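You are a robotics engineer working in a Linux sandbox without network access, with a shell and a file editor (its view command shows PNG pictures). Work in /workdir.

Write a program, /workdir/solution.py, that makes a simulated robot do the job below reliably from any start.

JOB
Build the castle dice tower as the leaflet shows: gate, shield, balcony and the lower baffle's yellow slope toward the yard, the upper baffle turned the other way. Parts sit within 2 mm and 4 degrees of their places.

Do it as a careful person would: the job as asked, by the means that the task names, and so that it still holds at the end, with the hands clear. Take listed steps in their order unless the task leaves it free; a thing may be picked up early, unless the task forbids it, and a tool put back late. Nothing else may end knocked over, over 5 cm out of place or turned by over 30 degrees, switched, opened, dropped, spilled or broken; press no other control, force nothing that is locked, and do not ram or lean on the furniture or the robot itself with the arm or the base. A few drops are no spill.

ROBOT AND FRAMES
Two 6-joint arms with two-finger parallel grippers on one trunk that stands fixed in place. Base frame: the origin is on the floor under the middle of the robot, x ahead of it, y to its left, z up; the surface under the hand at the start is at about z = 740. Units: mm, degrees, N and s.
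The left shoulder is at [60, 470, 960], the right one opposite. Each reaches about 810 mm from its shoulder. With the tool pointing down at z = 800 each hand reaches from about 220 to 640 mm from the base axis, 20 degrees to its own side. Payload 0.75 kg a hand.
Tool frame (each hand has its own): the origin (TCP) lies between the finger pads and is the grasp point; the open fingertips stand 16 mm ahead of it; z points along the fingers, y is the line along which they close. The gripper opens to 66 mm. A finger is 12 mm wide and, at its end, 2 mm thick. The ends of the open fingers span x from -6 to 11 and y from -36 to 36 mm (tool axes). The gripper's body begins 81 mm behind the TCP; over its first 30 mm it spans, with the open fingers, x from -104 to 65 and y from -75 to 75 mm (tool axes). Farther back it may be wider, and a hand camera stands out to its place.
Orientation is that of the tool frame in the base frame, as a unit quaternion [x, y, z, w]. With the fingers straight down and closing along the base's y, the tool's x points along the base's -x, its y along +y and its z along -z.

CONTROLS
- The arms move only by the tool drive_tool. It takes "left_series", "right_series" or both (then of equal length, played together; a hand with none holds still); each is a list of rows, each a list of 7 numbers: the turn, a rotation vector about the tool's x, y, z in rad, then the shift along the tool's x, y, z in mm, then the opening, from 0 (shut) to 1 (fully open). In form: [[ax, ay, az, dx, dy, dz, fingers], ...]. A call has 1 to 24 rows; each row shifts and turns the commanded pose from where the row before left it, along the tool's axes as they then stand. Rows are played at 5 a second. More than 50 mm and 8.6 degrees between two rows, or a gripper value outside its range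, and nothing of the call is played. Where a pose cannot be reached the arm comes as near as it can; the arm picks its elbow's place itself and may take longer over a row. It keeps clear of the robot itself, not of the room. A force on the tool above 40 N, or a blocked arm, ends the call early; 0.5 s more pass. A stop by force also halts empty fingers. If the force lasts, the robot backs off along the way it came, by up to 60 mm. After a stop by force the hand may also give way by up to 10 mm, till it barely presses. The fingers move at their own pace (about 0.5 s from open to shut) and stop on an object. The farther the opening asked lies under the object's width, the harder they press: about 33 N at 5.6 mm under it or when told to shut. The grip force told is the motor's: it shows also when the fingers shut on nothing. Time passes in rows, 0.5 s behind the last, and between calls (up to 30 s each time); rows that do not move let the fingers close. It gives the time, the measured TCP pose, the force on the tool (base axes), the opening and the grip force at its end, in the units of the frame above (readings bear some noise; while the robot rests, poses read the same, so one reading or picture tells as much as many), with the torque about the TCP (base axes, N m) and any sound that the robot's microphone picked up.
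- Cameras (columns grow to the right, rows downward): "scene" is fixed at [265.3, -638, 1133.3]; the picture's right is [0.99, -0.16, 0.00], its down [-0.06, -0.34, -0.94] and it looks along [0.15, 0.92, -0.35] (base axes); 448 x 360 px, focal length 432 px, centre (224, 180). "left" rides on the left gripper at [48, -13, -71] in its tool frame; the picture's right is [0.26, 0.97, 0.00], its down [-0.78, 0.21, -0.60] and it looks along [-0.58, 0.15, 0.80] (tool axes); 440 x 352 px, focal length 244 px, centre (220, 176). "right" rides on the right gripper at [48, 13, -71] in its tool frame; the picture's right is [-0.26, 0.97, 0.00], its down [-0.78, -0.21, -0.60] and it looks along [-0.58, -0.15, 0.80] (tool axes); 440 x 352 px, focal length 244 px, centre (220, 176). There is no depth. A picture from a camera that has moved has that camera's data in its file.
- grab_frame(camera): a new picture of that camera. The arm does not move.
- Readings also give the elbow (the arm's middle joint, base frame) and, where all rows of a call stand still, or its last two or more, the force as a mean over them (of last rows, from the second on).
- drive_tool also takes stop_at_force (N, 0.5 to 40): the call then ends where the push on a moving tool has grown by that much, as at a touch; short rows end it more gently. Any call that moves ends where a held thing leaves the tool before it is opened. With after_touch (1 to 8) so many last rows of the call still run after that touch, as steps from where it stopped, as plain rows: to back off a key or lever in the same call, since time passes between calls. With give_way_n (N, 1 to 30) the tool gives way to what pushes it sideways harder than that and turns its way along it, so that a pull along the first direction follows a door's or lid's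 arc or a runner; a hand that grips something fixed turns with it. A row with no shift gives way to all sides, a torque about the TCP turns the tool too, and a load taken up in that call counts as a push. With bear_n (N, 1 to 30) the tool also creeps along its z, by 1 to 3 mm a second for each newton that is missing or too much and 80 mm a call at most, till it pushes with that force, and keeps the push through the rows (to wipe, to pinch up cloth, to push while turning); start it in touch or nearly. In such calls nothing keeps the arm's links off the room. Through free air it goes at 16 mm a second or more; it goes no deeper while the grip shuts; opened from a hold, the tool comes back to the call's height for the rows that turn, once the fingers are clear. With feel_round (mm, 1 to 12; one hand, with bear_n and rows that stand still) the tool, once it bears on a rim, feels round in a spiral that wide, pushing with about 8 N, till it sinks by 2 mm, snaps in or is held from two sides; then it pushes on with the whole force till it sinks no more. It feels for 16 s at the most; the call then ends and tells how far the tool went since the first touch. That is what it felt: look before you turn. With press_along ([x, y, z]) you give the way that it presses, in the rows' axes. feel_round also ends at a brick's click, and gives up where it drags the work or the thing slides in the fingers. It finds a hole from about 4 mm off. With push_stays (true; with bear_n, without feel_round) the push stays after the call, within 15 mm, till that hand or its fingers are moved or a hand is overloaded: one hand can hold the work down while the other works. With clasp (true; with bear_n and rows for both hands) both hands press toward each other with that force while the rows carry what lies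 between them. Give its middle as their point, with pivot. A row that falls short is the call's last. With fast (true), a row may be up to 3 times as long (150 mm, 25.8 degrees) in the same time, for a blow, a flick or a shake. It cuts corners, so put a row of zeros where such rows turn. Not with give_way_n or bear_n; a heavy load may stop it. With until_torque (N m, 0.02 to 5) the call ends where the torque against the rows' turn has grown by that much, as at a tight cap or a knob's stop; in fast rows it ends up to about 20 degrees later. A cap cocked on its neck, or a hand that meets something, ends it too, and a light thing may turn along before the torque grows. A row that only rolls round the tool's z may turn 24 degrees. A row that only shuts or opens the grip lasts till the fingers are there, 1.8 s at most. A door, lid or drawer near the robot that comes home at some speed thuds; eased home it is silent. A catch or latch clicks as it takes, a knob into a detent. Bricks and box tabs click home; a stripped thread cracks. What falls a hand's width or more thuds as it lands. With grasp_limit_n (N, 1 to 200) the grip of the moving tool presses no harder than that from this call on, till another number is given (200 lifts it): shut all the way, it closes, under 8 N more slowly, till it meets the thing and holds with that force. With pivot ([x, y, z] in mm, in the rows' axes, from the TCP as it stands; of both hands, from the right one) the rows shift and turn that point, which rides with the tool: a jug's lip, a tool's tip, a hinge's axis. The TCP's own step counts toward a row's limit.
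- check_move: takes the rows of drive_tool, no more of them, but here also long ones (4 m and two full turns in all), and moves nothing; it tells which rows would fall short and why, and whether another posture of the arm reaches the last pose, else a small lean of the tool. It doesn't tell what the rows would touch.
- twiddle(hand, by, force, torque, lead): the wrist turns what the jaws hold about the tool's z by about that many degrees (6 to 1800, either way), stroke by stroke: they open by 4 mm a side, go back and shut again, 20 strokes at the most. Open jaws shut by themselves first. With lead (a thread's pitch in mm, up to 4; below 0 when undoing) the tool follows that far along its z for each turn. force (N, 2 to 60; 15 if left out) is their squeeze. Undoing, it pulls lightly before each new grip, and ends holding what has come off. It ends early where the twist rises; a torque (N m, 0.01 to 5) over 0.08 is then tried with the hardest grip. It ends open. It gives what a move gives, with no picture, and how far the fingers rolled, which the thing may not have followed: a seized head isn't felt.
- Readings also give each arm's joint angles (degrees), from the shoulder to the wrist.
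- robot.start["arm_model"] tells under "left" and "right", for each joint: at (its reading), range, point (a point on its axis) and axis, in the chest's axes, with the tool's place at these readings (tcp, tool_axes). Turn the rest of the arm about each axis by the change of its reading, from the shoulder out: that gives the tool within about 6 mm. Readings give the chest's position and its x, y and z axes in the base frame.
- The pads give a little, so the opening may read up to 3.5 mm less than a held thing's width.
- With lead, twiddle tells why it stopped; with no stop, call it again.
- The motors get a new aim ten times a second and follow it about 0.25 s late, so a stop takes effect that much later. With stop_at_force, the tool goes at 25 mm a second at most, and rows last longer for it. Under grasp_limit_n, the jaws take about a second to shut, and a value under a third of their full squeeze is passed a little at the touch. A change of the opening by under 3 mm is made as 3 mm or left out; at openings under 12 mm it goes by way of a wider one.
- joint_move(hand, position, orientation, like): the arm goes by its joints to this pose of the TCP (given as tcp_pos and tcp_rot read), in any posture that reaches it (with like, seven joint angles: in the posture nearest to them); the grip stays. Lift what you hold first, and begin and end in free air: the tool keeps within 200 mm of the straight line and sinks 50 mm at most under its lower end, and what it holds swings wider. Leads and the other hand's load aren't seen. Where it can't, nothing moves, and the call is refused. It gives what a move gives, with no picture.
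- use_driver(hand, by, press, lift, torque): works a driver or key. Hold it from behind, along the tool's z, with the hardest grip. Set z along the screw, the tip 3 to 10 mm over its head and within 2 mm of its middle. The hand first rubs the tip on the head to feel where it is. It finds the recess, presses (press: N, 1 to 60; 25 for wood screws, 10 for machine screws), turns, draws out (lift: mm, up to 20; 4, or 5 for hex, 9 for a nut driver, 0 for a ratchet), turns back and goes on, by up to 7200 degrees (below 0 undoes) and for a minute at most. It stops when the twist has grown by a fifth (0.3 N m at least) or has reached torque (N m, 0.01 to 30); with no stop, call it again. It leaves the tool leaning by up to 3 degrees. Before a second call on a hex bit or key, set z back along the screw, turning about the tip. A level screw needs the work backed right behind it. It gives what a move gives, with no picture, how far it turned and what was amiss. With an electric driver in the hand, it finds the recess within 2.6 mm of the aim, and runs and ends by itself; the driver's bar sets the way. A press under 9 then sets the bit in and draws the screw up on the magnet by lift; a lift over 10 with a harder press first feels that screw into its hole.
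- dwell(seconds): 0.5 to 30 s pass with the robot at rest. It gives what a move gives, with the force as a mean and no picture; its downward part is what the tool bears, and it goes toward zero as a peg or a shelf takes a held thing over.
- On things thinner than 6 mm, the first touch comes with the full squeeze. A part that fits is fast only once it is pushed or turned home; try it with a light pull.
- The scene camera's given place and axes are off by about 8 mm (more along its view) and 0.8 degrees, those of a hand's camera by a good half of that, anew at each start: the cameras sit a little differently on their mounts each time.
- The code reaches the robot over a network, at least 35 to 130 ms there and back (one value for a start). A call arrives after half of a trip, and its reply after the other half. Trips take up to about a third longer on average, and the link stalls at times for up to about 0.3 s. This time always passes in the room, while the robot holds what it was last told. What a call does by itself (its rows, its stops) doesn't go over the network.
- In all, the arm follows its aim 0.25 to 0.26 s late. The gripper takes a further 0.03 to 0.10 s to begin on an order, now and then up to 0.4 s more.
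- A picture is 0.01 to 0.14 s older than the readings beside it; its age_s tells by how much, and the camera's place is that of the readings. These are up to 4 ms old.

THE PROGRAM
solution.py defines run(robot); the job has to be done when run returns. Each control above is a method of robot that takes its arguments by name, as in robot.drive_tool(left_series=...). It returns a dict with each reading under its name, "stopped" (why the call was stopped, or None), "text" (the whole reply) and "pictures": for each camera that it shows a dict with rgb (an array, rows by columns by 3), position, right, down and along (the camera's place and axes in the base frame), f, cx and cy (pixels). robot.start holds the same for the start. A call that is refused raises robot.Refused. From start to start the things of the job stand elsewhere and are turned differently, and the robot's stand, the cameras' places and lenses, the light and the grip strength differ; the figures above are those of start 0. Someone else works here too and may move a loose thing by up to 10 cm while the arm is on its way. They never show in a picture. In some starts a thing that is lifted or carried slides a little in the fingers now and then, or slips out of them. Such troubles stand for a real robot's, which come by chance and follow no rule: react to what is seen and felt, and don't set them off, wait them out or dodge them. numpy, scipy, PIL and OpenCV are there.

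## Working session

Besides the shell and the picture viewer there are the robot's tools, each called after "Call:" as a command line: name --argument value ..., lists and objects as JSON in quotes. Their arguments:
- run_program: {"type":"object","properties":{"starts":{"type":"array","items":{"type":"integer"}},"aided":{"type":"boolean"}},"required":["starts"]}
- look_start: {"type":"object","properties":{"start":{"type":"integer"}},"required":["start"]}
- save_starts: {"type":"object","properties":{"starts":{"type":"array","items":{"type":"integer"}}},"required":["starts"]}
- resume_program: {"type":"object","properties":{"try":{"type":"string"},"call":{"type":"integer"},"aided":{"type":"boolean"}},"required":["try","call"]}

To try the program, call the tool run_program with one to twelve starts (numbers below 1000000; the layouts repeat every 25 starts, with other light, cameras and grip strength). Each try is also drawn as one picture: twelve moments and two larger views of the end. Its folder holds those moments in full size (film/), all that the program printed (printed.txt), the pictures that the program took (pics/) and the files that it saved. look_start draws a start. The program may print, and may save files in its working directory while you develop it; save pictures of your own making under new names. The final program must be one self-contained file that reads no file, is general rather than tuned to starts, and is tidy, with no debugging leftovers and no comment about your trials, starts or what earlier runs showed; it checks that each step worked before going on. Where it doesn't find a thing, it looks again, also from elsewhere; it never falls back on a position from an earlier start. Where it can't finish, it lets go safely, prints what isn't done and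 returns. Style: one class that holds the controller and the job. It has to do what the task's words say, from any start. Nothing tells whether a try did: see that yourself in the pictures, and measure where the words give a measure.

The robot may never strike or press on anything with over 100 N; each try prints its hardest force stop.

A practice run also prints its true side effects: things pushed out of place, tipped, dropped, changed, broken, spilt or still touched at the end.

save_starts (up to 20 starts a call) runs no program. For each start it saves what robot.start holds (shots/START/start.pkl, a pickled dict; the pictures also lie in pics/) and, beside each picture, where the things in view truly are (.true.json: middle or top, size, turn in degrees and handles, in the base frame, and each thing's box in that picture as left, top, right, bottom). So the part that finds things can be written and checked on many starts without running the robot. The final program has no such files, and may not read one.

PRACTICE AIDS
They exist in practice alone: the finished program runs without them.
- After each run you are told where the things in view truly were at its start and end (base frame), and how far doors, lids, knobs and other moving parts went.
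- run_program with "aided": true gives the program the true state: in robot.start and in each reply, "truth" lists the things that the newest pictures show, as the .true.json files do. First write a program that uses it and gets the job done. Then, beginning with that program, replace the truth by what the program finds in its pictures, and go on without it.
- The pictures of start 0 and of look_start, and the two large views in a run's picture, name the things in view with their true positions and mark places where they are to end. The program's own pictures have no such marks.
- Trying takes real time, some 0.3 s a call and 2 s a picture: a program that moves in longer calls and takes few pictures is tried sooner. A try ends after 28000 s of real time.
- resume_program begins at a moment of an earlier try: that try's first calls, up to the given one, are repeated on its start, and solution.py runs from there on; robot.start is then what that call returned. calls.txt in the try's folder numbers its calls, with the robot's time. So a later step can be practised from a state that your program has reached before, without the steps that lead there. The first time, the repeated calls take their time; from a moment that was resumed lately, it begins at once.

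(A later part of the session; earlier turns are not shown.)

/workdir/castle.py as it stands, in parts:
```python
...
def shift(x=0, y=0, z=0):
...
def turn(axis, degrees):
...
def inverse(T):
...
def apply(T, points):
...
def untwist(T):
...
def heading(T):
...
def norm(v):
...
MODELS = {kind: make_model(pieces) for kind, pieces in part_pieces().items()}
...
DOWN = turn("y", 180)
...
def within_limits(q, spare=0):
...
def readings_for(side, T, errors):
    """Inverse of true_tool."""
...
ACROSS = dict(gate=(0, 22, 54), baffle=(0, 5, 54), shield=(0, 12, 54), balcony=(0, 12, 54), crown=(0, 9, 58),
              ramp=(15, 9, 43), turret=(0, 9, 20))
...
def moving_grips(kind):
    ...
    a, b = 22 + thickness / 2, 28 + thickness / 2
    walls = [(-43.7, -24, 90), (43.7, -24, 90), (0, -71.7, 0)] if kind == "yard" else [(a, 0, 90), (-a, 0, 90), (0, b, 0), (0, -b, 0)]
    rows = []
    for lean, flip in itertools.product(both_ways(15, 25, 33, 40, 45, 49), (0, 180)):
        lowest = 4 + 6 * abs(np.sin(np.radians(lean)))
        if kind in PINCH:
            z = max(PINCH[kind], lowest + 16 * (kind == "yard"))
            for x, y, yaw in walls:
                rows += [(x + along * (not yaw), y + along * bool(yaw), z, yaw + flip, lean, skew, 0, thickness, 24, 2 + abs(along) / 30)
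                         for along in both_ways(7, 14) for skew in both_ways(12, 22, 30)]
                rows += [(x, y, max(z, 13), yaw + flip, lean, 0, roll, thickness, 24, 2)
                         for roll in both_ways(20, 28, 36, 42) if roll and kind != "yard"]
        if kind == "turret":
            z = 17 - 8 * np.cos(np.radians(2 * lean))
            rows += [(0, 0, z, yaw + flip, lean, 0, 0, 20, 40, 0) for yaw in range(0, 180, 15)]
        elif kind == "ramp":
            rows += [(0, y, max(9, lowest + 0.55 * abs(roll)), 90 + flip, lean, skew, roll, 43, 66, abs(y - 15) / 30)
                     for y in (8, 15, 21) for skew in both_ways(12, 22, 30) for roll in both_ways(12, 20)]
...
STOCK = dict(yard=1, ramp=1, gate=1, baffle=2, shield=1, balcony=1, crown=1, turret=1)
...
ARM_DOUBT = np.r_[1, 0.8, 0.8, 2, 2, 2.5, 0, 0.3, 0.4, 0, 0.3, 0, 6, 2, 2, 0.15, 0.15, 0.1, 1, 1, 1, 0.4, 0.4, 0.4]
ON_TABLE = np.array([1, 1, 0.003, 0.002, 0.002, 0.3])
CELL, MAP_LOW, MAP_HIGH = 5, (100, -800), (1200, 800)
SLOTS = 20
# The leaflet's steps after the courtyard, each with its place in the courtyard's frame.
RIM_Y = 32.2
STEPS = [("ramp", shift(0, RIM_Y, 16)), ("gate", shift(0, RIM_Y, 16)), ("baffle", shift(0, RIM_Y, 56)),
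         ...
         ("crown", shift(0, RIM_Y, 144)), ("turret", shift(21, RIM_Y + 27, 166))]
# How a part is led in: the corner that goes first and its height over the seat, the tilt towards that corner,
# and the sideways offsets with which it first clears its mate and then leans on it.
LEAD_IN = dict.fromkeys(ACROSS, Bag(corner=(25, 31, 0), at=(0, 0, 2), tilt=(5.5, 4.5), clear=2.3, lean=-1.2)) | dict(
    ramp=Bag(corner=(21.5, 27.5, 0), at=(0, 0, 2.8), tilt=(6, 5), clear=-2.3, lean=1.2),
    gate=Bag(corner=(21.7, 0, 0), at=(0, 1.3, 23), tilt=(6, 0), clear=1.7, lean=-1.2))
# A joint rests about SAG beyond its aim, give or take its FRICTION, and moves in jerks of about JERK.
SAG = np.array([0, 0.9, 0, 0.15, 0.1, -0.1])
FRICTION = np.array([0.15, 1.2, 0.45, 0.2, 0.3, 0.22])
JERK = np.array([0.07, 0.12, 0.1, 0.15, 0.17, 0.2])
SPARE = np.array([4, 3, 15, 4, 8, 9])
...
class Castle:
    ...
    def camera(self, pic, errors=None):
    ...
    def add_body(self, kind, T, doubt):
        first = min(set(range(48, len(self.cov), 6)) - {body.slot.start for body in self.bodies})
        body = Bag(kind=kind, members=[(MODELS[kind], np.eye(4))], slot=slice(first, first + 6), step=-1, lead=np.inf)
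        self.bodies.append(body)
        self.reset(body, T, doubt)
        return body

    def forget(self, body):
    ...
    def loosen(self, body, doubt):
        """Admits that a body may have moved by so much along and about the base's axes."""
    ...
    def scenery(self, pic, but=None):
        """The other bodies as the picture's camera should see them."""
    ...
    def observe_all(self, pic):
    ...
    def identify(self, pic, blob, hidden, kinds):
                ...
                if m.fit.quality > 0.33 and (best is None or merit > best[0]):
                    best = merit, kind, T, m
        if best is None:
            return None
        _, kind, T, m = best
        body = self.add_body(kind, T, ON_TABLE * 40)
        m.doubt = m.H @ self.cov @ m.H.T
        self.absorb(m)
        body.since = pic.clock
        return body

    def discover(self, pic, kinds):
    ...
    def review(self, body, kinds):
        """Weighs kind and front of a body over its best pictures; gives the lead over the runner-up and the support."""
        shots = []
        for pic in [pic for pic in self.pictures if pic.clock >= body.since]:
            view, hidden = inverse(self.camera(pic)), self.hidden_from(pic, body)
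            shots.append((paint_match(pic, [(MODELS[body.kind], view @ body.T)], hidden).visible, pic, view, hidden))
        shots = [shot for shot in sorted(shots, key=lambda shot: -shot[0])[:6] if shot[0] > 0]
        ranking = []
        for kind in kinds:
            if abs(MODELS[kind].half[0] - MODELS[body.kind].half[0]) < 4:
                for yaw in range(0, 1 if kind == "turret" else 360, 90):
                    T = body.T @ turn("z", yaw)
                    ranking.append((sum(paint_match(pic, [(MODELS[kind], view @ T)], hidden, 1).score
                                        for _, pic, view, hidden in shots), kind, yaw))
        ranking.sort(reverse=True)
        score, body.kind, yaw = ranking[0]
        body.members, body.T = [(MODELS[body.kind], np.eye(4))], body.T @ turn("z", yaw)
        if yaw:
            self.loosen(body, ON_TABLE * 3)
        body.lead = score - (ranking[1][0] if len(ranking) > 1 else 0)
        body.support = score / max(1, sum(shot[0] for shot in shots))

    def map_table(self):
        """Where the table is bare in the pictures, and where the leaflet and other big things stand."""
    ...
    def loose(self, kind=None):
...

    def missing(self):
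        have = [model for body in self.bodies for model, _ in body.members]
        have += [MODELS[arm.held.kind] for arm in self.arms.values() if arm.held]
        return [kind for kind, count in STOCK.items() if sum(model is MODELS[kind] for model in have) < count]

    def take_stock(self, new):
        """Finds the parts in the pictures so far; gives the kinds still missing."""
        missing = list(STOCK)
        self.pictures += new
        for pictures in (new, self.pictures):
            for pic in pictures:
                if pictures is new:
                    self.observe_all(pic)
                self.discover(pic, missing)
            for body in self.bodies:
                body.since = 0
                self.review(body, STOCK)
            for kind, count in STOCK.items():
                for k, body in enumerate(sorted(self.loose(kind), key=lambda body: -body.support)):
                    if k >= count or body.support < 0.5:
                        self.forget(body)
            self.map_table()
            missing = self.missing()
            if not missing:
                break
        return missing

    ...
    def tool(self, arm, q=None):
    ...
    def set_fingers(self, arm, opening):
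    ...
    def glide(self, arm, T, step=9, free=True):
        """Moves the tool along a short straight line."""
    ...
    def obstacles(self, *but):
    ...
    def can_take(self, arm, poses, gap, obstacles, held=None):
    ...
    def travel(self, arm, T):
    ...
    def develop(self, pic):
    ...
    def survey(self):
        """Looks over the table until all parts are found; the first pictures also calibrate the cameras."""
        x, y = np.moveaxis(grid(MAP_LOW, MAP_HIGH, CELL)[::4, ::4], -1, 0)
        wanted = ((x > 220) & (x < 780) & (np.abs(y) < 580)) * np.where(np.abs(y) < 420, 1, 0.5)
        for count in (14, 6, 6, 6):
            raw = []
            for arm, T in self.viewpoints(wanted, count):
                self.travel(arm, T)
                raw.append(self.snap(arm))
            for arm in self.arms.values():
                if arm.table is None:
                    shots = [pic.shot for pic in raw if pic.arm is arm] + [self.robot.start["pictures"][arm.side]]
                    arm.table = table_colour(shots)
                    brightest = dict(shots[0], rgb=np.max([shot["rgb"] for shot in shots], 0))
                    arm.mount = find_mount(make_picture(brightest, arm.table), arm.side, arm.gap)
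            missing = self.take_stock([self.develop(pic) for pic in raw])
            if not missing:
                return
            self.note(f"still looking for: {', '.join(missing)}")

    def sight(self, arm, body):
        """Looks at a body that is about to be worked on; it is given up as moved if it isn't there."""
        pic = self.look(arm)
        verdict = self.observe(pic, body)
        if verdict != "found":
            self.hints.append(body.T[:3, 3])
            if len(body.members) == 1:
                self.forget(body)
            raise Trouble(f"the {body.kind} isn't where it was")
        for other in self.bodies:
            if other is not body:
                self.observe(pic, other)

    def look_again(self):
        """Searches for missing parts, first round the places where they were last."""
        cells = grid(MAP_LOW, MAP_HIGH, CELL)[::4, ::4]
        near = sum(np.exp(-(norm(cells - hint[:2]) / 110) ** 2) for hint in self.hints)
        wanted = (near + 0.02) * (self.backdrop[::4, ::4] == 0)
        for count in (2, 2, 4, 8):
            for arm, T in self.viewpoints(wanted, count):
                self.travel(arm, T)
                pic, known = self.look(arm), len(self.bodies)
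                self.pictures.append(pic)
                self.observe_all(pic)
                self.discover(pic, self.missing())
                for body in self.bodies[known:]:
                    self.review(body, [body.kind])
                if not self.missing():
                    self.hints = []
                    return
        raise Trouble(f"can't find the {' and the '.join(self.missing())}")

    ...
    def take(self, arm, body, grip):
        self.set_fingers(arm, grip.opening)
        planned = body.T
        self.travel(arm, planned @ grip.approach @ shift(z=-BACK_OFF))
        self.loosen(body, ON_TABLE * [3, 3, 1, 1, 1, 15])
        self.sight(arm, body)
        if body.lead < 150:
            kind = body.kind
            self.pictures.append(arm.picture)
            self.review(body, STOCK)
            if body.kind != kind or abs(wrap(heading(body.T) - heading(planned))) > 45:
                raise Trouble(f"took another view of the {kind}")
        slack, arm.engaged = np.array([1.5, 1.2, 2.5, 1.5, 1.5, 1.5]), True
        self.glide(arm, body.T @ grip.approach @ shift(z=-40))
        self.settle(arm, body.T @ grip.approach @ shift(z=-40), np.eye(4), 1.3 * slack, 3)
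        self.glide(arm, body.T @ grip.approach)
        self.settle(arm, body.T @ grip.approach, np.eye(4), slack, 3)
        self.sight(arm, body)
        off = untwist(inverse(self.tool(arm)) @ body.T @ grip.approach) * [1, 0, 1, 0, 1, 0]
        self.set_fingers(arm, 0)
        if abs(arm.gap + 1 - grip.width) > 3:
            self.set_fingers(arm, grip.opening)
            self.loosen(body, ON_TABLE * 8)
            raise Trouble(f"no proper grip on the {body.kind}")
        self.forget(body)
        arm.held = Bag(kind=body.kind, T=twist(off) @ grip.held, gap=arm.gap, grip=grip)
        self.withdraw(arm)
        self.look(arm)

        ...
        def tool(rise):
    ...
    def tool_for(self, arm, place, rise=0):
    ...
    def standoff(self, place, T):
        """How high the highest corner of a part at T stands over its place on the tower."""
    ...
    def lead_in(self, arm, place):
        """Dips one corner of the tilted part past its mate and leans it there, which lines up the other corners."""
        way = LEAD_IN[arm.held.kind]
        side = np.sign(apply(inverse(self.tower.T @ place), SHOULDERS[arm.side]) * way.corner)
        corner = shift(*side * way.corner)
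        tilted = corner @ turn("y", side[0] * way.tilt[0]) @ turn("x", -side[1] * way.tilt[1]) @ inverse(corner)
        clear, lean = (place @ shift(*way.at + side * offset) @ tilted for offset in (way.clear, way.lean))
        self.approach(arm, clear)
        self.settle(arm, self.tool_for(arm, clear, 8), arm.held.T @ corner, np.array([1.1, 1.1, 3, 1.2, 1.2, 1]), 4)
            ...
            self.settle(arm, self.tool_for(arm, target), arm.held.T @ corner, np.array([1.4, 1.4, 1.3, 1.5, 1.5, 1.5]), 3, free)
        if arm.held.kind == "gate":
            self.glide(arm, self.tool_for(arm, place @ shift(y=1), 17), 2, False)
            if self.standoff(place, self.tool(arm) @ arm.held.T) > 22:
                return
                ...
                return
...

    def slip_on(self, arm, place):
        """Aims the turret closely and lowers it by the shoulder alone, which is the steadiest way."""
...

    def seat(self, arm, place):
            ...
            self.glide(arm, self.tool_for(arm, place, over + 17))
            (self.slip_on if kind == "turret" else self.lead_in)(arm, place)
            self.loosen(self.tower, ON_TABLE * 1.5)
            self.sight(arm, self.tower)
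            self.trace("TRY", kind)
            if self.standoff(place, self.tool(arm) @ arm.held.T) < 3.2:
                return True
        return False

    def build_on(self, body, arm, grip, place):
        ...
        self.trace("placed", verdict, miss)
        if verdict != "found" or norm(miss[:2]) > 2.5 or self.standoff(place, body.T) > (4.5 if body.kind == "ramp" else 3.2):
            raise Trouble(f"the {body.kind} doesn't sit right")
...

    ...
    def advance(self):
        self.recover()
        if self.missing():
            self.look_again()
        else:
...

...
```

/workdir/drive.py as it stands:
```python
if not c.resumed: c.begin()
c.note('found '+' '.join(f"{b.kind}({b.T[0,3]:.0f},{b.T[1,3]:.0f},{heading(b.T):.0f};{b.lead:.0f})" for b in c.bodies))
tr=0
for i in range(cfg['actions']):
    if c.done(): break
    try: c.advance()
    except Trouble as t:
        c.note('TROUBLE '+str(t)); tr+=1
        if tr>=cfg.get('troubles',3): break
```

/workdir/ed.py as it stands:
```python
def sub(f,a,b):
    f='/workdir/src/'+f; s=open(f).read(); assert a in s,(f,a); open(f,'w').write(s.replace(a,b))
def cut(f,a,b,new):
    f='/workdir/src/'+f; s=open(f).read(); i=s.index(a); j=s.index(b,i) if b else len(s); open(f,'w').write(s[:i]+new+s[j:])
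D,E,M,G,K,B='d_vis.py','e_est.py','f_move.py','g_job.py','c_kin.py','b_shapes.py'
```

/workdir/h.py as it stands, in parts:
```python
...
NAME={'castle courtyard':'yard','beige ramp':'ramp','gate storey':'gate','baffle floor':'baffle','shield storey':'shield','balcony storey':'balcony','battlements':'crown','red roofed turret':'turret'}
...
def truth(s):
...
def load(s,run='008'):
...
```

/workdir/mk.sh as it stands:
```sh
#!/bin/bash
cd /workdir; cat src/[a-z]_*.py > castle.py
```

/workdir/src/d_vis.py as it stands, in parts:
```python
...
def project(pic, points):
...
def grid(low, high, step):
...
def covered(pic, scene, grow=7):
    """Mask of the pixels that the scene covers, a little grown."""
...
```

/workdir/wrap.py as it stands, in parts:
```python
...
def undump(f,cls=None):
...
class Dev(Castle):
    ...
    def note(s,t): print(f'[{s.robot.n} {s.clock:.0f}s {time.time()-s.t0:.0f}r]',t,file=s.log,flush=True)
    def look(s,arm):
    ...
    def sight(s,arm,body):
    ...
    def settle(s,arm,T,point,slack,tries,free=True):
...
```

```bash
cd /workdir && sed -n 1,75p runs/019_start3/log.txt | cut -c1-200
```

```text
[32 45s 77r] found baffle(509,366,-64;7958) gate(472,269,-48;2428) ramp(577,126,-113;1563) baffle(618,-10,-88;1461) yard(407,92,-60;29460) shield(510,-35,106;11) turret(493,-188,-1;1495) crown(639,-20
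[32 45s 78r] moving the yard with the left hand
  [36 81s] look1
  [36 81s]      yard found 0.56 0.95 3470 [-0.17 -0.63  0.26  0.11 -0.03  0.16]
  [38 85s]   settle 1 [1.26 0.22 2.9  0.14 0.37 0.17] > [-0.53  0.45  2.08 -0.03  0.07  0.17] 0.76
  [42 92s]   settle 3 [ 2.58 -1.14  3.49 -0.02  0.78 -0.14] > [ 0.27 -0.63  1.26 -0.26  0.38  0.11] 0.81
  [43 92s] look2
  [43 92s]      yard found 0.55 0.91 3070 [ 0.04  0.09  0.37  0.26  0.02 -0.08]
  [46 95s] look3 held 0.51 [ 0.02  1.57  0.29  6.77 -0.13  0.16]
[48 103s 140r] TROUBLE the yard slipped out of the left hand
  [52 111s] look4
  [52 111s]      balcony found 0.46 0.86 447 [-0.29 -0.94  0.57  0.27  1.03 -0.06]
  [52 111s]      turret found 0.38 0.71 103 [ 0.22  0.18 -0.25 -0.57  0.17  0.07]
  [52 111s]      ramp found 0.57 0.94 284 [-0.1  -0.09  0.21  0.12  0.48 -0.06]
[52 111s 151r] moving the crown with the right hand
  [56 123s] look5
  [56 123s]      crown found 0.54 0.9 2082 [ 1.26  1.15  4.4   0.19  0.96 -0.12]
  [58 126s]   settle 1 [-0.73 -3.   -2.93  0.55 -0.24  0.01] > [-0.14 -1.29 -0.48  0.02 -0.07 -0.24] 0.85
  [62 133s]   settle 3 [ 4.79  0.66  5.53 -0.61  0.23 -0.08] > [-0.48  0.55  1.73 -0.42  0.31 -0.58] 1.03
  [63 133s] look6
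  [63 133s]      crown found 0.48 0.93 2327 [ 0.27 -0.15  0.64 -0.11  0.74 -0.14]
  [66 137s] look7 held 0.46 [ 0.09 -0.21 -0.32  0.57 -0.33  0.05]
  [68 141s] look8 held 0.47 [-0.04 -0.08  0.26  0.05 -0.19 -0.02]
  [70 145s]   settle 1 [-1.04  2.01 -0.85  0.31  0.09 -0.15] > [ 0.37  0.47 -0.25 -0.08 -0.1  -0.11] 0.35
  [74 152s] look9
  [74 152s]      crown found 0.52 0.91 2045 [ 0.55 -0.09  0.61 -0.21  0.16  0.44]
[74 152s 206r] putting the ramp on with the left hand
  [78 161s] look10
  [78 161s]      ramp found 0.5 0.95 746 [-0.49 -0.24 -0.14  0.02  0.37  0.01]
  [82 167s]   settle 3 [ 3.01  0.27  7.28 -0.14  0.64 -0.01] > [ 3.82 -1.81  8.56 -0.    0.72 -0.02] 3.48
  [86 174s]   settle 3 [ 2.7  -0.12  5.96 -0.05  0.41  0.15] > [3.44 0.49 3.84 0.02 0.05 0.22] 2.79
  [87 174s] look11
  [87 174s]      ramp found 0.5 0.95 762 [-0.09  0.06 -0.12 -0.36  0.14  0.02]
  [90 177s] look12 held 0.54 [-0.16  0.43 -0.19 -0.3   0.71 -0.21]
  [93 183s] look13 held 0.47 [ 0.14 -0.1  -0.27  0.49  0.77  0.04]
  [93 183s]      yard found 0.5 0.97 992 [-0.73  0.41 -0.39 -0.2  -0.46 -0.14]
  [96 187s] look14 held 0.53 [-0.01 -0.25 -0.03 -0.08  0.   -0.05]
  [96 187s]      yard found 0.46 0.96 881 [ 0.31  0.27 -0.13  0.06  0.33  0.24]
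  [97 189s]   settle 1 [-0.36  1.13  2.02  0.04  0.03 -0.14] > [-0.6  -0.37 -0.29 -0.27  0.18 -0.32] 0.77
  [98 191s]   settle 0 [ 0.38  0.18  0.1  -0.19 -0.26 -0.13] > [ 0.38  0.18  0.1  -0.19 -0.26 -0.13] 0.39
  [99 193s]   settle 0 [-0.26  0.88 -0.52  0.31  0.04 -0.05] > [-0.26  0.88 -0.52  0.31  0.04 -0.05] 0.8
  [101 196s] look15 held 0.61 [-0.22 -0.15  0.15  0.11  0.18 -0.08]
  [101 196s]      yard found 0.54 0.96 1069 [-0.1   0.23 -0.39 -0.41  0.12 -0.06]
  [101 196s] TRY ramp
  [101 196s] standoff [ 0.12  0.2   1.95 -0.03 -0.49  0.06]
  [104 200s] look16 held 0.52 [ 0.01  0.13 -0.33 -0.3   1.19  0.1 ]
  [104 200s]      yard found 0.47 0.97 1095 [-0.06 -0.08  0.09 -0.04 -0.49 -0.08]
  [107 204s] look17 held 0.52 [-0.02  0.01  0.12  0.1  -0.02 -0.04]
  [107 204s]      yard found 0.48 0.97 1006 [ 0.4   0.08 -0.43 -0.14  0.2   0.08]
  [109 207s]   settle 2 [ 1.26 -2.25  0.5   0.12 -0.31 -0.15] > [-0.14 -0.68  0.71  0.45  0.04 -0.36] 0.85
  [110 209s]   settle 0 [-0.6  -0.53  0.2  -0.03  0.   -0.32] > [-0.6  -0.53  0.2  -0.03  0.   -0.32] 0.63
  [111 211s]   settle 0 [-0.14 -0.02  0.14  0.06  0.2  -0.01] > [-0.14 -0.02  0.14  0.06  0.2  -0.01] 0.21
  [113 214s] look18 held 0.56 [ 0.01 -0.09 -0.3  -0.02  0.81  0.08]
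  [113 214s]      yard found 0.54 0.97 968 [ 0.11 -0.46 -0.28 -0.34  0.15  0.07]
  [113 214s] TRY ramp
  [113 214s] standoff [-0.1   0.47  5.99 -0.53 -0.09  0.14]
  [116 218s] look19 held 0.53 [-0.02  0.01  0.28  0.1  -0.75  0.09]
  [116 218s]      yard found 0.48 0.97 911 [ 0.05  0.2  -0.04  0.11  0.12  0.06]
  [117 220s]   settle 1 [ 0.95  0.7   0.53  0.71 -0.1   0.02] > [ 0.24  0.13  0.46  0.57  0.08 -0.21] 0.6
  [118 222s]   settle 0 [-0.05  0.53 -0.02  0.07  0.    0.23] > [-0.05  0.53 -0.02  0.07  0.    0.23] 0.41
  [119 223s]   settle 0 [-0.56  0.02 -0.36  0.17 -0.07 -0.13] > [-0.56  0.02 -0.36  0.17 -0.07 -0.13] 0.51
  [121 226s] look20 held 0.6 [-0.05 -0.06  0.2   0.08 -0.89 -0.18]
  [121 226s]      yard found 0.55 0.97 1082 [-0.09  0.    0.04 -0.25  0.08 -0.01]
  [121 226s] TRY ramp
  [121 226s] standoff [0.06 0.03 2.69 1.12 0.14 0.19]
  [124 230s] look21 held 0.54 [ 0.01  0.11 -0.14 -0.08  0.87  0.12]
  [124 230s]      yard found 0.46 0.97 815 [ 0.34  0.46  0.02  0.12  0.14 -0.1 ]
  [128 237s]   settle 4 [-0.36  2.34  3.05 -0.67  0.12 -0.08] > [ 0.31 -0.25  0.47 -1.25 -0.03  0.45] 1.2
  [129 239s]   settle 0 [ 0.64  0.09 -0.71  0.02 -0.1   0.02] > [ 0.64  0.09 -0.71  0.02 -0.1   0.02] 0.72
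  [130 240s]   settle 0 [-0.57 -0.12  1.    0.27  0.12  0.02] > [-0.57 -0.12  1.    0.27  0.12  0.02] 0.9
  [132 243s] look22 held 0.61 [-0.2  -0.11  0.19 -0.09 -0.17  0.01]
  [132 243s]      yard found 0.54 0.96 1079 [-0.08 -0.39 -0.24 -0.19  0.09 -0.  ]
  [132 243s] TRY ramp
  [132 243s] standoff [ 0.11  0.09  2.31  0.49 -0.1   0.2 ]
  [135 248s] look23 held 0.49 [ 0.02  0.4  -0.16  0.36  1.16  0.12]
```

```bash
cd /workdir && ls runs/019_start3 | grep -v "^look\|^ck" ; sed -n 42,52p runs/019_start3/calls.txt | cut -c1-250; ls runs/019_start3/ck*; ls runs/019_start3/film; cat lk.py; cat h.py
```

```text
calls.txt
film
film.png
log.txt
pics
printed.txt
solution.py
42 91.5 s drive_tool
43 91.6 s grab_frame
44 93.3 s drive_tool
45 95.2 s drive_tool
46 95.3 s grab_frame
47 97.8 s drive_tool
48 103.3 s drive_tool
49 104.1 s joint_move
50 105.5 s drive_tool
51 111.2 s drive_tool
52 111.3 s grab_frame
runs/019_start3/ck0032.pkl
runs/019_start3/ck0048.pkl
runs/019_start3/ck0052.pkl
runs/019_start3/ck0074.pkl
runs/019_start3/ck0200.pkl
runs/019_start3/ck0296.pkl
runs/019_start3/ck0408.pkl
runs/019_start3/ck0412.pkl
runs/019_start3/ck0452.pkl
runs/019_start3/ck0492.pkl
runs/019_start3/ck0532.pkl
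00_0s.png
01_36s.png
02_87s.png
03_135s.png
04_171s.png
05_239s.png
06_298s.png
07_415s.png
08_514s.png
09_709s.png
10_831s.png
11_922s.png
# lk.py run out scale cols [-r] k... : overlays of logged looks (state replayed: held part refitted)
from wrap import *
def getlook(run,k):
    c=undump(f'/workdir/runs/{run}/look{int(k):03d}.pkl'); pic=c.raw; c.develop(pic); return c,pic
if __name__=='__main__':
    run,out,sc,cols=sys.argv[1:5]; ims=[]; sc=float(sc)
    for k in sys.argv[5:]:
        raw=k.endswith('r'); c,pic=getlook(run,k.rstrip('r'))
        scene=c.scenery(pic)+pic.hand[2:]; n=len(scene); scene+=pic.hand[:2]
        if raw: im=cv2.rotate(cv2.resize((255*(pic.rgb[:,:,::-1]/255.)**0.75).astype(np.uint8),None,fx=sc,fy=sc,interpolation=cv2.INTER_CUBIC),cv2.ROTATE_180)
        else: im=draw(pic,scene,range(n),sc,None)
        im=np.ascontiguousarray(im); cv2.putText(im,k,(5,18),0,0.6,(0,255,255),2); ims.append(im)
    cols=int(cols)
    while len(ims)%cols: ims.append(ims[0]*0)
    cv2.imwrite(out,np.vstack([np.hstack(ims[i:i+cols]) for i in range(0,len(ims),cols)]))
import os
os.environ['OMP_NUM_THREADS']=os.environ['OPENBLAS_NUM_THREADS']='1'
import pickle,json,glob,time,sys
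import castle as C
from castle import *
cv2.setNumThreads(1)
np.set_printoptions(suppress=True,precision=2,linewidth=200)
NAME={'castle courtyard':'yard','beige ramp':'ramp','gate storey':'gate','baffle floor':'baffle','shield storey':'shield','balcony storey':'balcony','battlements':'crown','red roofed turret':'turret'}
def tposes(things):
    out=[]
    for t in things:
        if t['name'] in NAME:
            n=NAME[t['name']]
            out.append((n,shift(*t['centre'][:2],t['foot_top_z'][0])@turn('z',t['yaw'])@shift(y=4.5*(n=='balcony'))))
    return out
def truth(s):
    th={}
    for f in glob.glob(f'/workdir/shots/{s%25}/pics/*.true.json'):
        for t in json.load(open(f))['things']: th[(t['name'],tuple(t['centre']))]=t
    return tposes(th.values())
def draw(pic,scene,wanted,scale=3,pad=14,gamma=0.75):
    e=outline(pic,scene,wanted)
    im=(255*(np.asarray(pic.rgb)[:,:,::-1]/255.)**gamma).astype(np.uint8)
    im=cv2.resize(im,None,fx=scale,fy=scale,interpolation=cv2.INTER_CUBIC)
    for u in (e.pixel+0.5)*scale-0.5: cv2.circle(im,(int(round(u[0]*4)),int(round(u[1]*4))),4,(255,0,255),-1,cv2.LINE_AA,2)
    if pad is not None and len(e.pixel):
        lo=np.maximum((e.pixel.min(0)-pad)*scale,0).astype(int); hi=((e.pixel.max(0)+pad)*scale).astype(int)
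        im=im[lo[1]:hi[1],lo[0]:hi[0]]
    return cv2.rotate(im,cv2.ROTATE_180)
from vis import tile
def load(s,run='008'):
    L=pickle.load(open(f'/workdir/runs/{run}_start{s}/log.pkl','rb')); c=Castle(Bag(start=None)); pics=[]
    for side,arm in c.arms.items():
        ls=[l for l in L if l['cam']==side]
        arm.table=table_colour([l['pic'] for l in ls])
        top=dict(ls[0]['pic'],rgb=np.max([l['pic']['rgb'] for l in ls],0))
        arm.mount=find_mount(make_picture(top,arm.table),side,66)
        for l in ls:
            pic=make_picture(l['pic'],arm.table); pic.arm=arm; pic.rgb=l['pic']['rgb']; r=l['read']
            pic.q=joints_for(side,pose(r[side+'_tcp_pos'],Rotation.from_quat(r[side+'_tcp_rot']).as_matrix()))
            pic.hand=[(FINGERS[k],inverse(arm.mount)@shift(y=k*33)) for k in(1,-1)]; pic.hand_mask=covered(pic,pic.hand)
            pics.append(pic)
    return c,pics
```

```bash
cd /workdir && python - <<'E'
from wrap import *
c=undump('runs/019_start3/ck0048.pkl')
a=c.arms['left']; print(a.gap,a.held.gap,a.aim, a.held.grip.width, untwist(a.held.grip.approach), a.reading)
c=undump('runs/019_start3/ck0052.pkl')
for b in c.bodies: print(b.kind,b.T[:3,3],heading(b.T))
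E
python lk.py 019_start3 tmp/a.png 1.5 3 2r 3r 4r
```

```text
0.0 4.8 None 5.0 [  3.  -71.7  36.    0.  180.    0. ] [[  0.99  -0.1   -0.03 303.7 ]
 [ -0.11  -0.98  -0.15 101.7 ]
 [ -0.01   0.15  -0.99 804.8 ]
 [  0.     0.     0.     1.  ]]
baffle [509.35 366.16 739.96] -64.31635672683554
gate [471.93 268.36 740.06] -48.28026865516048
ramp [576.03 125.94 740.02] -113.34722272464828
baffle [617.11 -10.64 739.97] -88.13133034124449
shield [509.23 -35.23 740.  ] 106.45726652187909
turret [ 492.34 -188.33  740.  ] -0.868756130160293
crown [ 638.62 -208.48  739.99] 179.53873728964848
balcony [ 378.79 -154.47  740.02] 113.02564097601106
yard [302.97  29.6  740.01] 175.69200368494106
```

View /workdir/tmp/a.png

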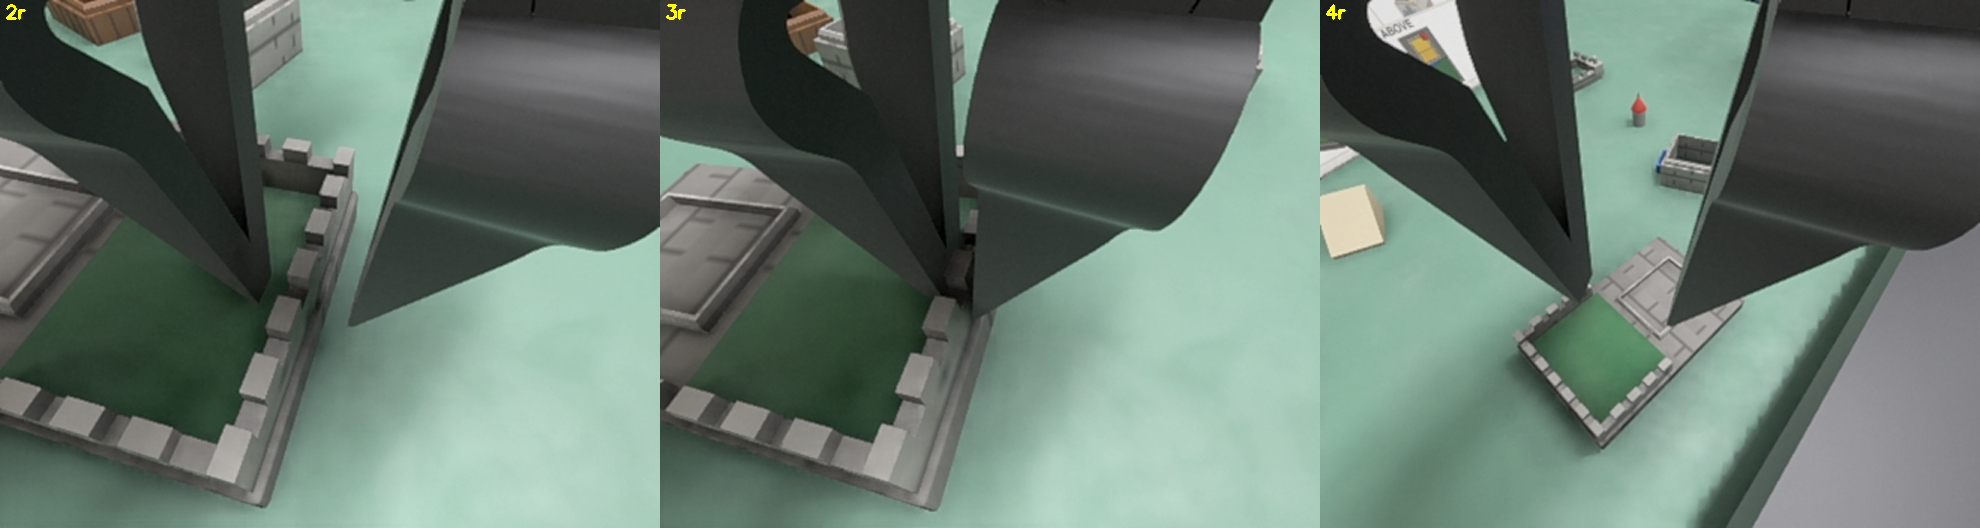

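```bash
cd /workdir && grep -H "slipped" runs/*/log.txt | cut -c1-150; grep -H -A14 "moving the yard" runs/01[6-9]*/log.txt | grep "moving the yard\|held" | cut -c1-140; cat runs/019_start3/printed.txt | head -30
```

```text
runs/019_start3/log.txt:[48 103s 140r] TROUBLE the yard slipped out of the left hand
runs/017_start1/log.txt:[54 78s 111r] moving the yard with the left hand
runs/017_start1/log.txt:[75 105s 141r] moving the yard with the left hand
runs/017_start1/log.txt:[94 132s 173r] moving the yard with the left hand
runs/017_start1/log.txt:[111 158s 203r] moving the yard with the left hand
runs/017_start1/log.txt:[127 183s 232r] moving the yard with the left hand
runs/017_start1/log.txt:[146 210s 267r] moving the yard with the left hand
runs/017_start2/log.txt:[48 72s 120r] moving the yard with the left hand
runs/017_start2/log.txt:[58 96s 144r] moving the yard with the left hand
runs/017_start2/log.txt-  [68 106s] look11 held 0.59 [ 0.24 -0.51 -0.3  -2.77 -0.92 -0.71]
runs/017_start2/log.txt-  [71 111s] look12 held 0.58 [ 0.07 -0.03 -0.05 -0.12 -0.01 -0.02]
runs/017_start3/log.txt:[32 35s 64r] moving the yard with the left hand
runs/017_start3/log.txt-  [48 72s] look3 held 0.5 [-0.04  1.33  0.45  5.63 -0.15  0.17]
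runs/017_start4/log.txt:[60 88s 124r] moving the yard with the left hand
runs/017_start4/log.txt-  [71 107s] look3 held 0.49 [-0.1   0.38 -1.03  0.49 -0.89  0.44]
runs/017_start4/log.txt-  [73 108s] look4 held 0.51 [ 0.05 -0.09 -0.21  0.21 -0.08  0.09]
runs/017_start5/log.txt:[59 75s 110r] moving the yard with the left hand
runs/017_start5/log.txt-  [72 93s] look10 held 0.55 [-0.11  0.13  0.15 -0.61 -1.63 -0.11]
runs/017_start5/log.txt-  [76 98s] look11 held 0.59 [-0.05 -0.19  0.12 -0.11 -0.08  0.29]
runs/019_start3/log.txt:[32 45s 78r] moving the yard with the left hand
runs/019_start3/log.txt-  [46 95s] look3 held 0.51 [ 0.02  1.57  0.29  6.77 -0.13  0.16]
runs/019_start5/log.txt:[32 45s 71r] moving the yard with the left hand
runs/019_start5/log.txt-  [44 84s] look3 held 0.53 [ 0.07  0.2   0.29 -0.53 -1.25 -0.12]
runs/019_start5/log.txt-  [47 90s] look4 held 0.57 [-0.01 -0.02 -0.02 -0.18 -0.24  0.06]
calls 532 real 1336 members [3]
```

```bash
cd /workdir && python - <<'E'
from h import *
for s in range(12):
    th={}
    for f in glob.glob(f'/workdir/shots/{s}/pics/*.true.json'):
        for t in json.load(open(f))['things']: th[(t['name'],tuple(t['centre']))]=t
    parts=np.array([t['centre'][:2] for t in th.values() if t['name'] in NAME])
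    print(s,len(parts),'; '.join(f"{t['name']} {np.round(t['centre'][:2]).astype(int).tolist()} {np.round(t['size']).astype(int).tolist()} d={norm(parts-t['centre'][:2]).min():.0f}" for t in th.values() if t['name'] not in NAME))
E
ls runs | tr '\n' ' '
```

```text
0 9 leaflet [737, 79] [420, 193, 265] d=200
1 9 
2 9 
3 9 
4 9 
5 9 
6 9 
7 9 
8 9 
9 9 
10 9 
11 9 
002_start1 003_start0 004_start0 005_start0 006_start0 007_start0 008_start0 008_start1 008_start10 008_start11 008_start2 008_start3 008_start4 008_start5 008_start6 008_start7 008_start8 008_start9 009_start0 010_start0 011_start0 012_start0 013_start11 013_start5 014_start0 015_start0 016_start0 017_start1 017_start2 017_start3 017_start4 017_start5 017_start6 018_start4 018_start5 019_start3 019_start5 
```

```bash
cd /workdir && cat > t19.py <<'E'
from wrap import *
ims=[]
for run in ['016_start0','017_start1','017_start2','019_start3','017_start4','019_start5','017_start6']:
    fs=sorted(glob.glob(f'runs/{run}/ck*.pkl'))
    c=undump(fs[0]); 
    if not c.pictures: continue
    cells=grid(MAP_LOW,MAP_HIGH,CELL); points=np.concatenate([cells,np.full(cells.shape[:2]+(1,),TABLE_Z)],-1)
    green,seen=np.zeros(cells.shape[:2]),np.zeros(cells.shape[:2]); col=np.zeros(cells.shape[:2]+(3,))
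    for pic in c.pictures:
        local=apply(inverse(c.camera(pic)),points)
        at=np.where(local[...,2:]>20,project(pic,local),-9).astype(np.float32)
        hid=pic.hand_mask|covered(pic,c.scenery(pic),7)
        clear=cv2.remap((~hid).astype(np.uint8),at[...,0],at[...,1],cv2.INTER_NEAREST)
        green+=clear*(cv2.remap(pic.odds[GREEN],at[...,0],at[...,1],cv2.INTER_LINEAR)>0.7); seen+=clear
        col+=clear[...,None]*cv2.remap(pic.rgb,at[...,0],at[...,1],cv2.INTER_LINEAR)
    col=(col/np.maximum(seen,1)[...,None]).astype(np.uint8)[...,::-1].copy()
    occ=((seen>0)&(green<=0.25*seen)).astype(np.uint8); occ=cv2.morphologyEx(occ,cv2.MORPH_OPEN,np.ones((3,3),np.uint8))
    col=cv2.resize(col,None,fx=2,fy=2,interpolation=cv2.INTER_NEAREST)
    for m,cl in((occ,(0,0,255)),(c.backdrop.astype(np.uint8),(255,0,0))):
        cs,_=cv2.findContours(cv2.resize(m,None,fx=2,fy=2,interpolation=cv2.INTER_NEAREST),cv2.RETR_LIST,cv2.CHAIN_APPROX_NONE); cv2.drawContours(col,cs,-1,cl,1)
    ims.append(np.ascontiguousarray(col[:,:330].transpose(1,0,2)[::-1,::-1])); print(run,len(c.pictures))
while len(ims)%3: ims.append(ims[0]*0)
cv2.imwrite('tmp/a.png',np.vstack([np.hstack(ims[i:i+3]) for i in range(0,len(ims),3)]))
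E
python t19.py
```

```text
016_start0 14
017_start1 14
017_start2 14
019_start3 14
017_start4 26
019_start5 14
017_start6 14
```

View /workdir/tmp/a.png

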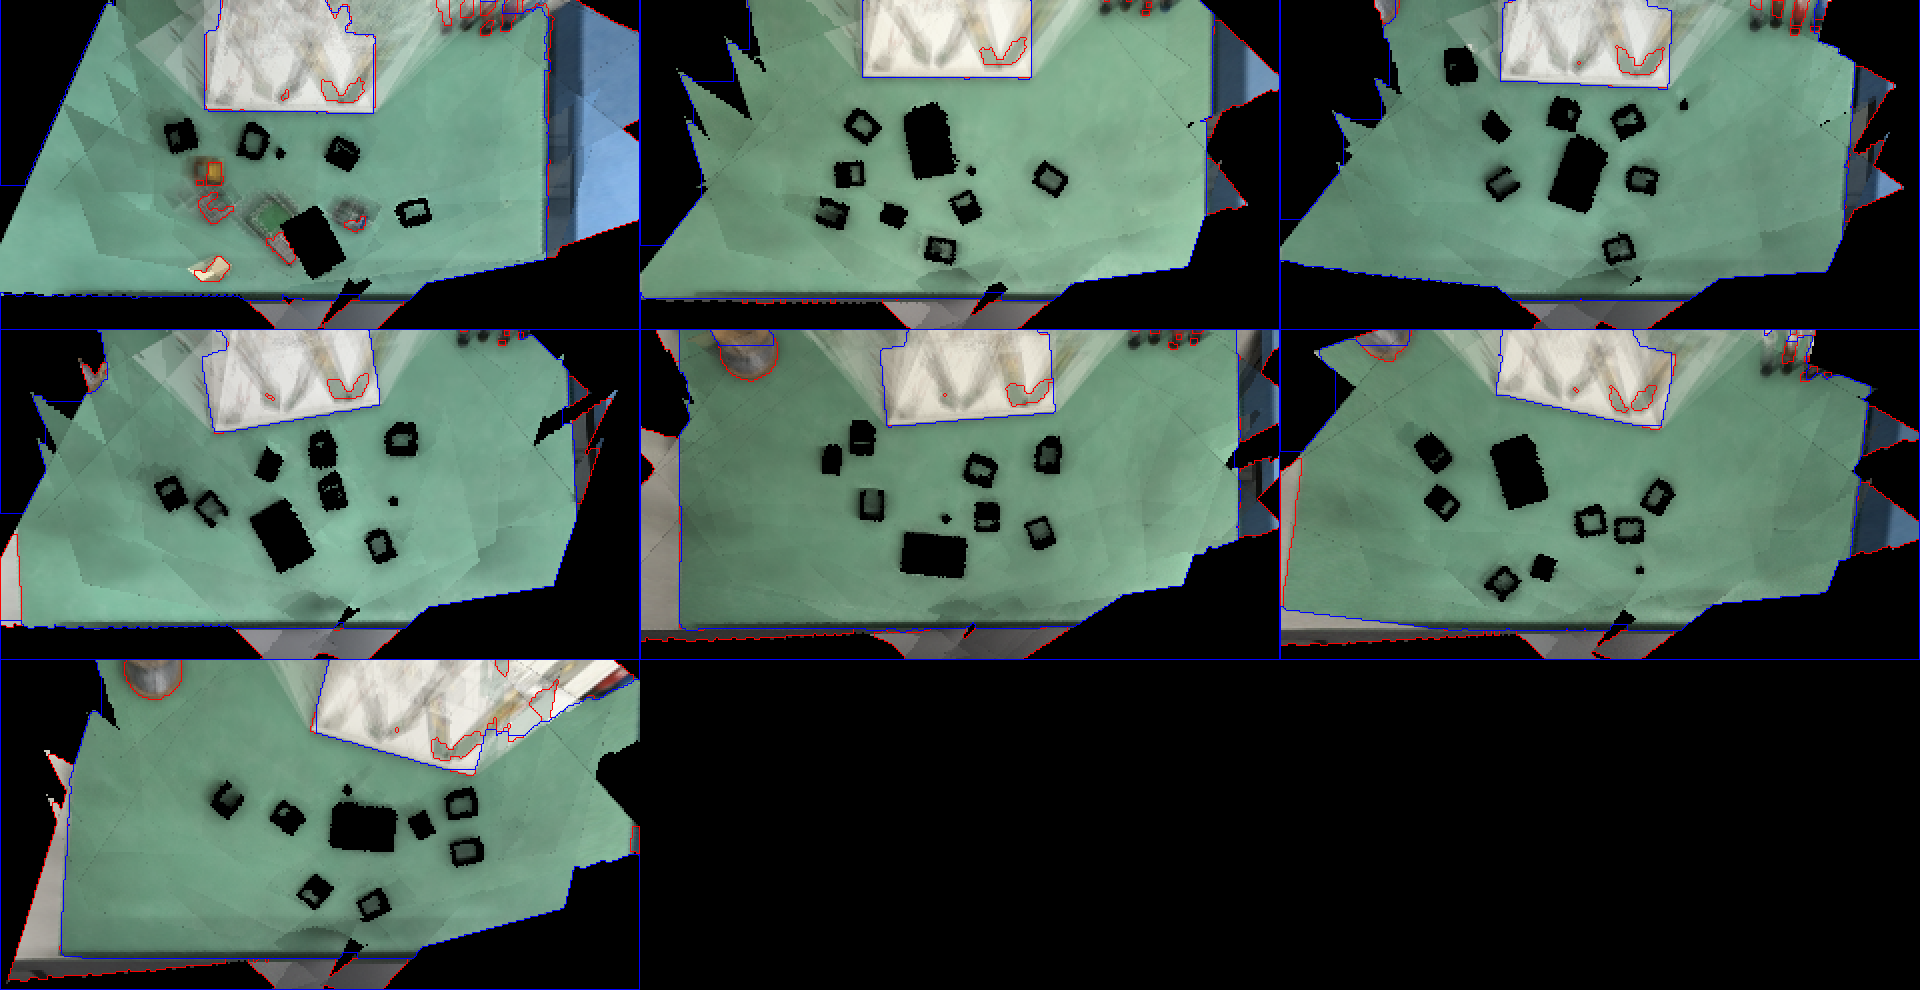

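```bash
cd /workdir && cp -r src tmp/src_ctx4 && python - <<'E'
from ed import *
# ---- insertion
cut(E,'# How a part is led in','# A joint rests','''# How a part is led in: the corner that goes first and its height over the seat, the tilt towards that corner,
# and the sideways offsets with which it first clears its mate, then leans on it, and is then levelled.
LEAD_IN = dict.fromkeys(ACROSS, Bag(corner=(25, 31, 0), at=(0, 0, 2), tilt=(5.5, 4.5), clear=2.3, lean=-1.2, level=0)) | dict(
    ramp=Bag(corner=(21.5, 27.5, 0), at=(0, 0, 2.8), tilt=(6, 5), clear=-2.3, lean=1.2, level=2.6),
    gate=Bag(corner=(21.7, 0, 0), at=(0, 1.3, 23), tilt=(6, 0), clear=1.7, lean=-1.2, level=-2.2))
# A part that stands higher than this over its place isn't in.
PROUD = dict.fromkeys(ACROSS, 3.2) | dict(ramp=4)
''')
cut(G,'        if arm.held.kind == "gate":\n            self.glide','    def slip_on','''        level = place @ shift(*np.multiply(way.at, [1, 1, 0]) + side * way.level)
        self.glide(arm, self.tool_for(arm, level, way.at[2] - 4), 1.5, False)

    def slide_down(self, arm, place):
        """Lets the gate, once it is over the ramp, down along the ramp's back onto the courtyard."""
        self.glide(arm, self.tool_for(arm, place @ shift(y=0.5), 13), 2, False)
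        self.sight(arm, self.tower)
        if self.standoff(place, self.tool(arm) @ arm.held.T) < 22:
            place = place @ shift(y=-0.8)
            self.glide(arm, self.tool_for(arm, place, 8), 3, False)
            self.settle(arm, self.tool_for(arm, place, 8), arm.held.T, np.array([1.2, 0.8, 3, 1.2, 1.2, 1]), 3, False)
            self.glide(arm, self.tool_for(arm, place, -1.5), 1.5, False)

''')
sub(G,'''            (self.slip_on if kind == "turret" else self.lead_in)(arm, place)
            self.loosen(self.tower, ON_TABLE * 1.5)
''','''            (self.slip_on if kind == "turret" else self.lead_in)(arm, place)
            self.loosen(self.tower, ON_TABLE * 1.5)
            if kind == "gate":
                self.slide_down(arm, place)
            if 2.5 < self.standoff(place, self.tool(arm) @ arm.held.T) < 8:
                self.glide(arm, self.tool_for(arm, place, -2.5), 1.5, False)
''')
sub(G,'''self.tool(arm) @ arm.held.T) < 3.2:''','''self.tool(arm) @ arm.held.T) < PROUD[kind]:''')
sub(G,'''> (4.5 if body.kind == "ramp" else 3.2):''','''> PROUD[body.kind] + 0.3:''')
# ---- front wall of the yard is a poor hold
sub(K,'''lean, skew, 0, thickness, 24, 2 + abs(along) / 30)''','''lean, skew, 0, thickness, 24,
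                          2 + abs(along) / 30 + max(0, np.hypot(x, y) - 55) / 6)''')
# ---- doubt about kind and front
sub(E,'''step=-1, lead=np.inf)''','''step=-1, lead=np.inf, peeks=0)''')
sub(E,'''        body.since = pic.clock
''','''        body.since, body.lead = pic.clock, 0
''')
sub(E,'''SLOTS = 20
''','''SLOTS = 20
SURE = 150  # lead, in pixels, that settles a part's kind and front
''')
sub(E,'''    def missing(self):
        have = [model for body in self.bodies for model, _ in body.members]
''','''    def doubtful(self):
        return [body for body in self.bodies if body.lead < SURE and body.peeks < 3]

    def missing(self, lead=0):
        """Kinds of which not all parts are known with this lead."""
        have = [model for body in self.bodies if body.lead >= lead for model, _ in body.members]
''')
cut(E,'    def take_stock',None,'''    def sort_out(self):
        """Reviews the doubtful parts, knowing which kinds the sure ones leave over, and drops what is no part."""
        for body in 2 * self.doubtful():
            if body.lead < SURE:
                self.review(body, self.missing(SURE))
        for kind, count in STOCK.items():
            for k, body in enumerate(sorted(self.loose(kind), key=lambda body: (body.lead < SURE, -body.support))):
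                if body.support < 0.5 or k >= count and (body.lead >= SURE or body.peeks > 2):
                    self.forget(body)

    def take_stock(self, new):
        """Finds the parts in the pictures so far."""
        self.pictures += new
        kinds = list(STOCK)
        for pictures in (new, self.pictures):
            for pic in pictures:
                if pictures is new:
                    self.observe_all(pic)
                self.discover(pic, kinds)
            for body in self.bodies:
                body.since = 0
                self.review(body, STOCK)
            self.sort_out()
            self.map_table()
            kinds = self.missing()
            if not kinds:
                return
''')
sub(E,'''lead=np.inf, peeks=0)''','''since=0,
                   lead=np.inf, support=1, peeks=0)''')
sub(E,'''        ranking.sort(reverse=True)
''','''        if not ranking:
            body.support = 0
            return
        ranking.sort(reverse=True)
''')
sub(M,'''            missing = self.take_stock([self.develop(pic) for pic in raw])
            if not missing:
                return
            self.note(f"still looking for: {', '.join(missing)}")''','''            self.take_stock([self.develop(pic) for pic in raw])
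            while self.doubtful():
                self.peek(self.doubtful()[0])
            if not self.missing():
                return
            self.note(f"still looking for: {', '.join(self.missing())}")

    def peek(self, body):
        """Looks at the front of a part whose kind or heading is in doubt, and the next time at its back."""
        face = body.T @ turn("z", 180 * body.peeks) @ shift(0, -MODELS[body.kind].half[1], 15)
        body.peeks += 1
        yaw, lean = np.mgrid[0:360:15, -60:61:12].reshape(2, -1)
        tools, options = face @ turn("z", yaw) @ DOWN @ turn("y", lean) @ shift(z=-110), []
        for arm in self.arms.values():
            eye = (inverse(face) @ tools @ arm.mount)[:, :3, 3]
            costs = np.maximum(eye[:, 1] / norm(eye), -0.55) + np.abs(lean) / 600
            options += [(costs[k], arm, tools[k]) for k in np.flatnonzero(within_limits(readings_for(arm.side, tools, arm.errors), SPARE))]
        for _, arm, T in sorted(options, key=lambda option: option[0]):
            if self.can_take(arm, np.array([T, shift(z=-20) @ T]), 66, self.obstacles()):
                self.note(f"taking another look at the {body.kind}")
                self.inspect(arm, T)
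                break
        self.sort_out()

    def inspect(self, arm, T):
        """Takes a picture with the open hand from this pose and keeps it."""
        self.set_fingers(arm, 66)
        self.travel(arm, T)
        self.pictures.append(self.look(arm))
        self.observe_all(arm.picture)
        return arm.picture''')
cut(G,'                self.travel(arm, T)\n                pic, known','                if not self.missing():','''                self.discover(self.inspect(arm, T), self.missing())
                self.sort_out()
''')
cut(G,'        if body.lead < 150:','        slack, arm.engaged','')
sub(G,'''        planned = body.T
        self.travel(arm, planned @ grip''','''        self.travel(arm, body.T @ grip''')
sub(G,'''        if self.missing():
            self.look_again()''','''        if self.doubtful():
            self.peek(self.doubtful()[0])
        elif self.missing():
            self.look_again()''')
E
./mk.sh; cat > t20.py <<'E'
from wrap import *
for run in ['017_start1','017_start2','019_start3','017_start4','019_start5','017_start6']:
    c=undump(sorted(glob.glob(f'runs/{run}/ck*.pkl'))[0]); pics=c.pictures[:14]
    for a in c.arms.values(): a.errors=np.zeros(24); a.held=None
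    c.cov=np.diag(np.r_[ARM_DOUBT,ARM_DOUBT,np.zeros(6*SLOTS)]**2); c.bodies=[]; c.pictures=[]; c.backdrop=c.headroom=None
    t=time.time(); c.take_stock(pics)
    print(run,'%.0f'%(time.time()-t),' '.join(f"{b.kind}({b.T[0,3]:.0f},{b.T[1,3]:.0f},{heading(b.T):.0f};{b.lead:.0f},{b.support:.2f})" for b in c.bodies),c.missing())
    print('     ',' '.join(f"{k}({T[0,3]:.0f},{T[1,3]:.0f},{heading(T):.0f})" for k,T in truth(int(run.split('start')[1])) if k in('shield','balcony')))
E
python t20.py
```

```text
017_start1 21 gate(383,316,161;1905,0.91) baffle(484,273,-175;9985,0.81) crown(602,240,-40;496,0.87) ramp(382,164,161;1632,0.88) yard(560,75,100;13979,0.85) shield(297,45,171;307,0.87) balcony(471,-231,146;323,0.90) turret(495,-30,0;1035,0.69) baffle(404,-19,-65;3491,0.76) []
      shield(294,45,171) balcony(472,-229,147)
017_start2 17 gate(460,241,37;2306,0.93) ramp(598,255,-43;2189,0.90) baffle(745,345,8;1068,0.79) yard(478,54,70;20563,0.88) baffle(630,90,166;2003,0.77) shield(297,-50,16;454,0.88) balcony(470,-110,169;367,0.91) crown(614,-73,-152;282,0.80) turret(658,-211,-1;850,0.71) []
      shield(299,-49,16) balcony(472,-109,169)
019_start3 22 baffle(509,366,-64;7958,0.82) gate(472,269,-48;2428,0.90) ramp(577,126,-113;1563,0.90) baffle(618,-10,-88;1461,0.75) yard(407,92,-60;29460,0.88) shield(510,-35,106;327,0.89) turret(493,-188,-1;1495,0.75) crown(639,-208,180;410,0.78) balcony(379,-154,113;437,0.93) []
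      shield(503,-38,106) balcony(374,-156,113)
017_start4 24 gate(479,217,89;2433,0.91) ramp(589,317,-98;2168,0.93) baffle(645,242,88;2860,0.80) crown(564,-52,163;269,0.76) yard(358,62,175;22552,0.87) baffle(452,-71,88;4855,0.81) turret(448,34,-0;1175,0.71) shield(599,-224,82;1,0.90) shield(411,-204,111;99,0.90) ['balcony']
      shield(407,-207,111) balcony(594,-227,82)
019_start5 16 gate(287,241,-135;684,0.91) baffle(487,388,138;7810,0.83) yard(561,199,-73;25974,0.87) baffle(608,408,127;3651,0.85) ramp(329,140,69;1414,0.87) crown(439,21,7;321,0.86) shield(420,-77,-178;403,0.90) balcony(501,-148,57;376,0.94) turret(321,-103,-0;1207,0.76) []
      shield(422,-75,-178) balcony(502,-145,57)
017_start6 18 gate(568,229,51;1971,0.93) baffle(526,79,-37;2639,0.78) baffle(341,11,48;4022,0.78) shield(308,-137,-153;267,0.92) yard(498,-111,175;20050,0.92) balcony(441,-366,11;315,0.92) ramp(506,-258,-62;1619,0.93) crown(556,-354,11;377,0.89) turret(597,-72,0;764,0.70) []
      shield(306,-138,-154) balcony(438,-367,11)
```

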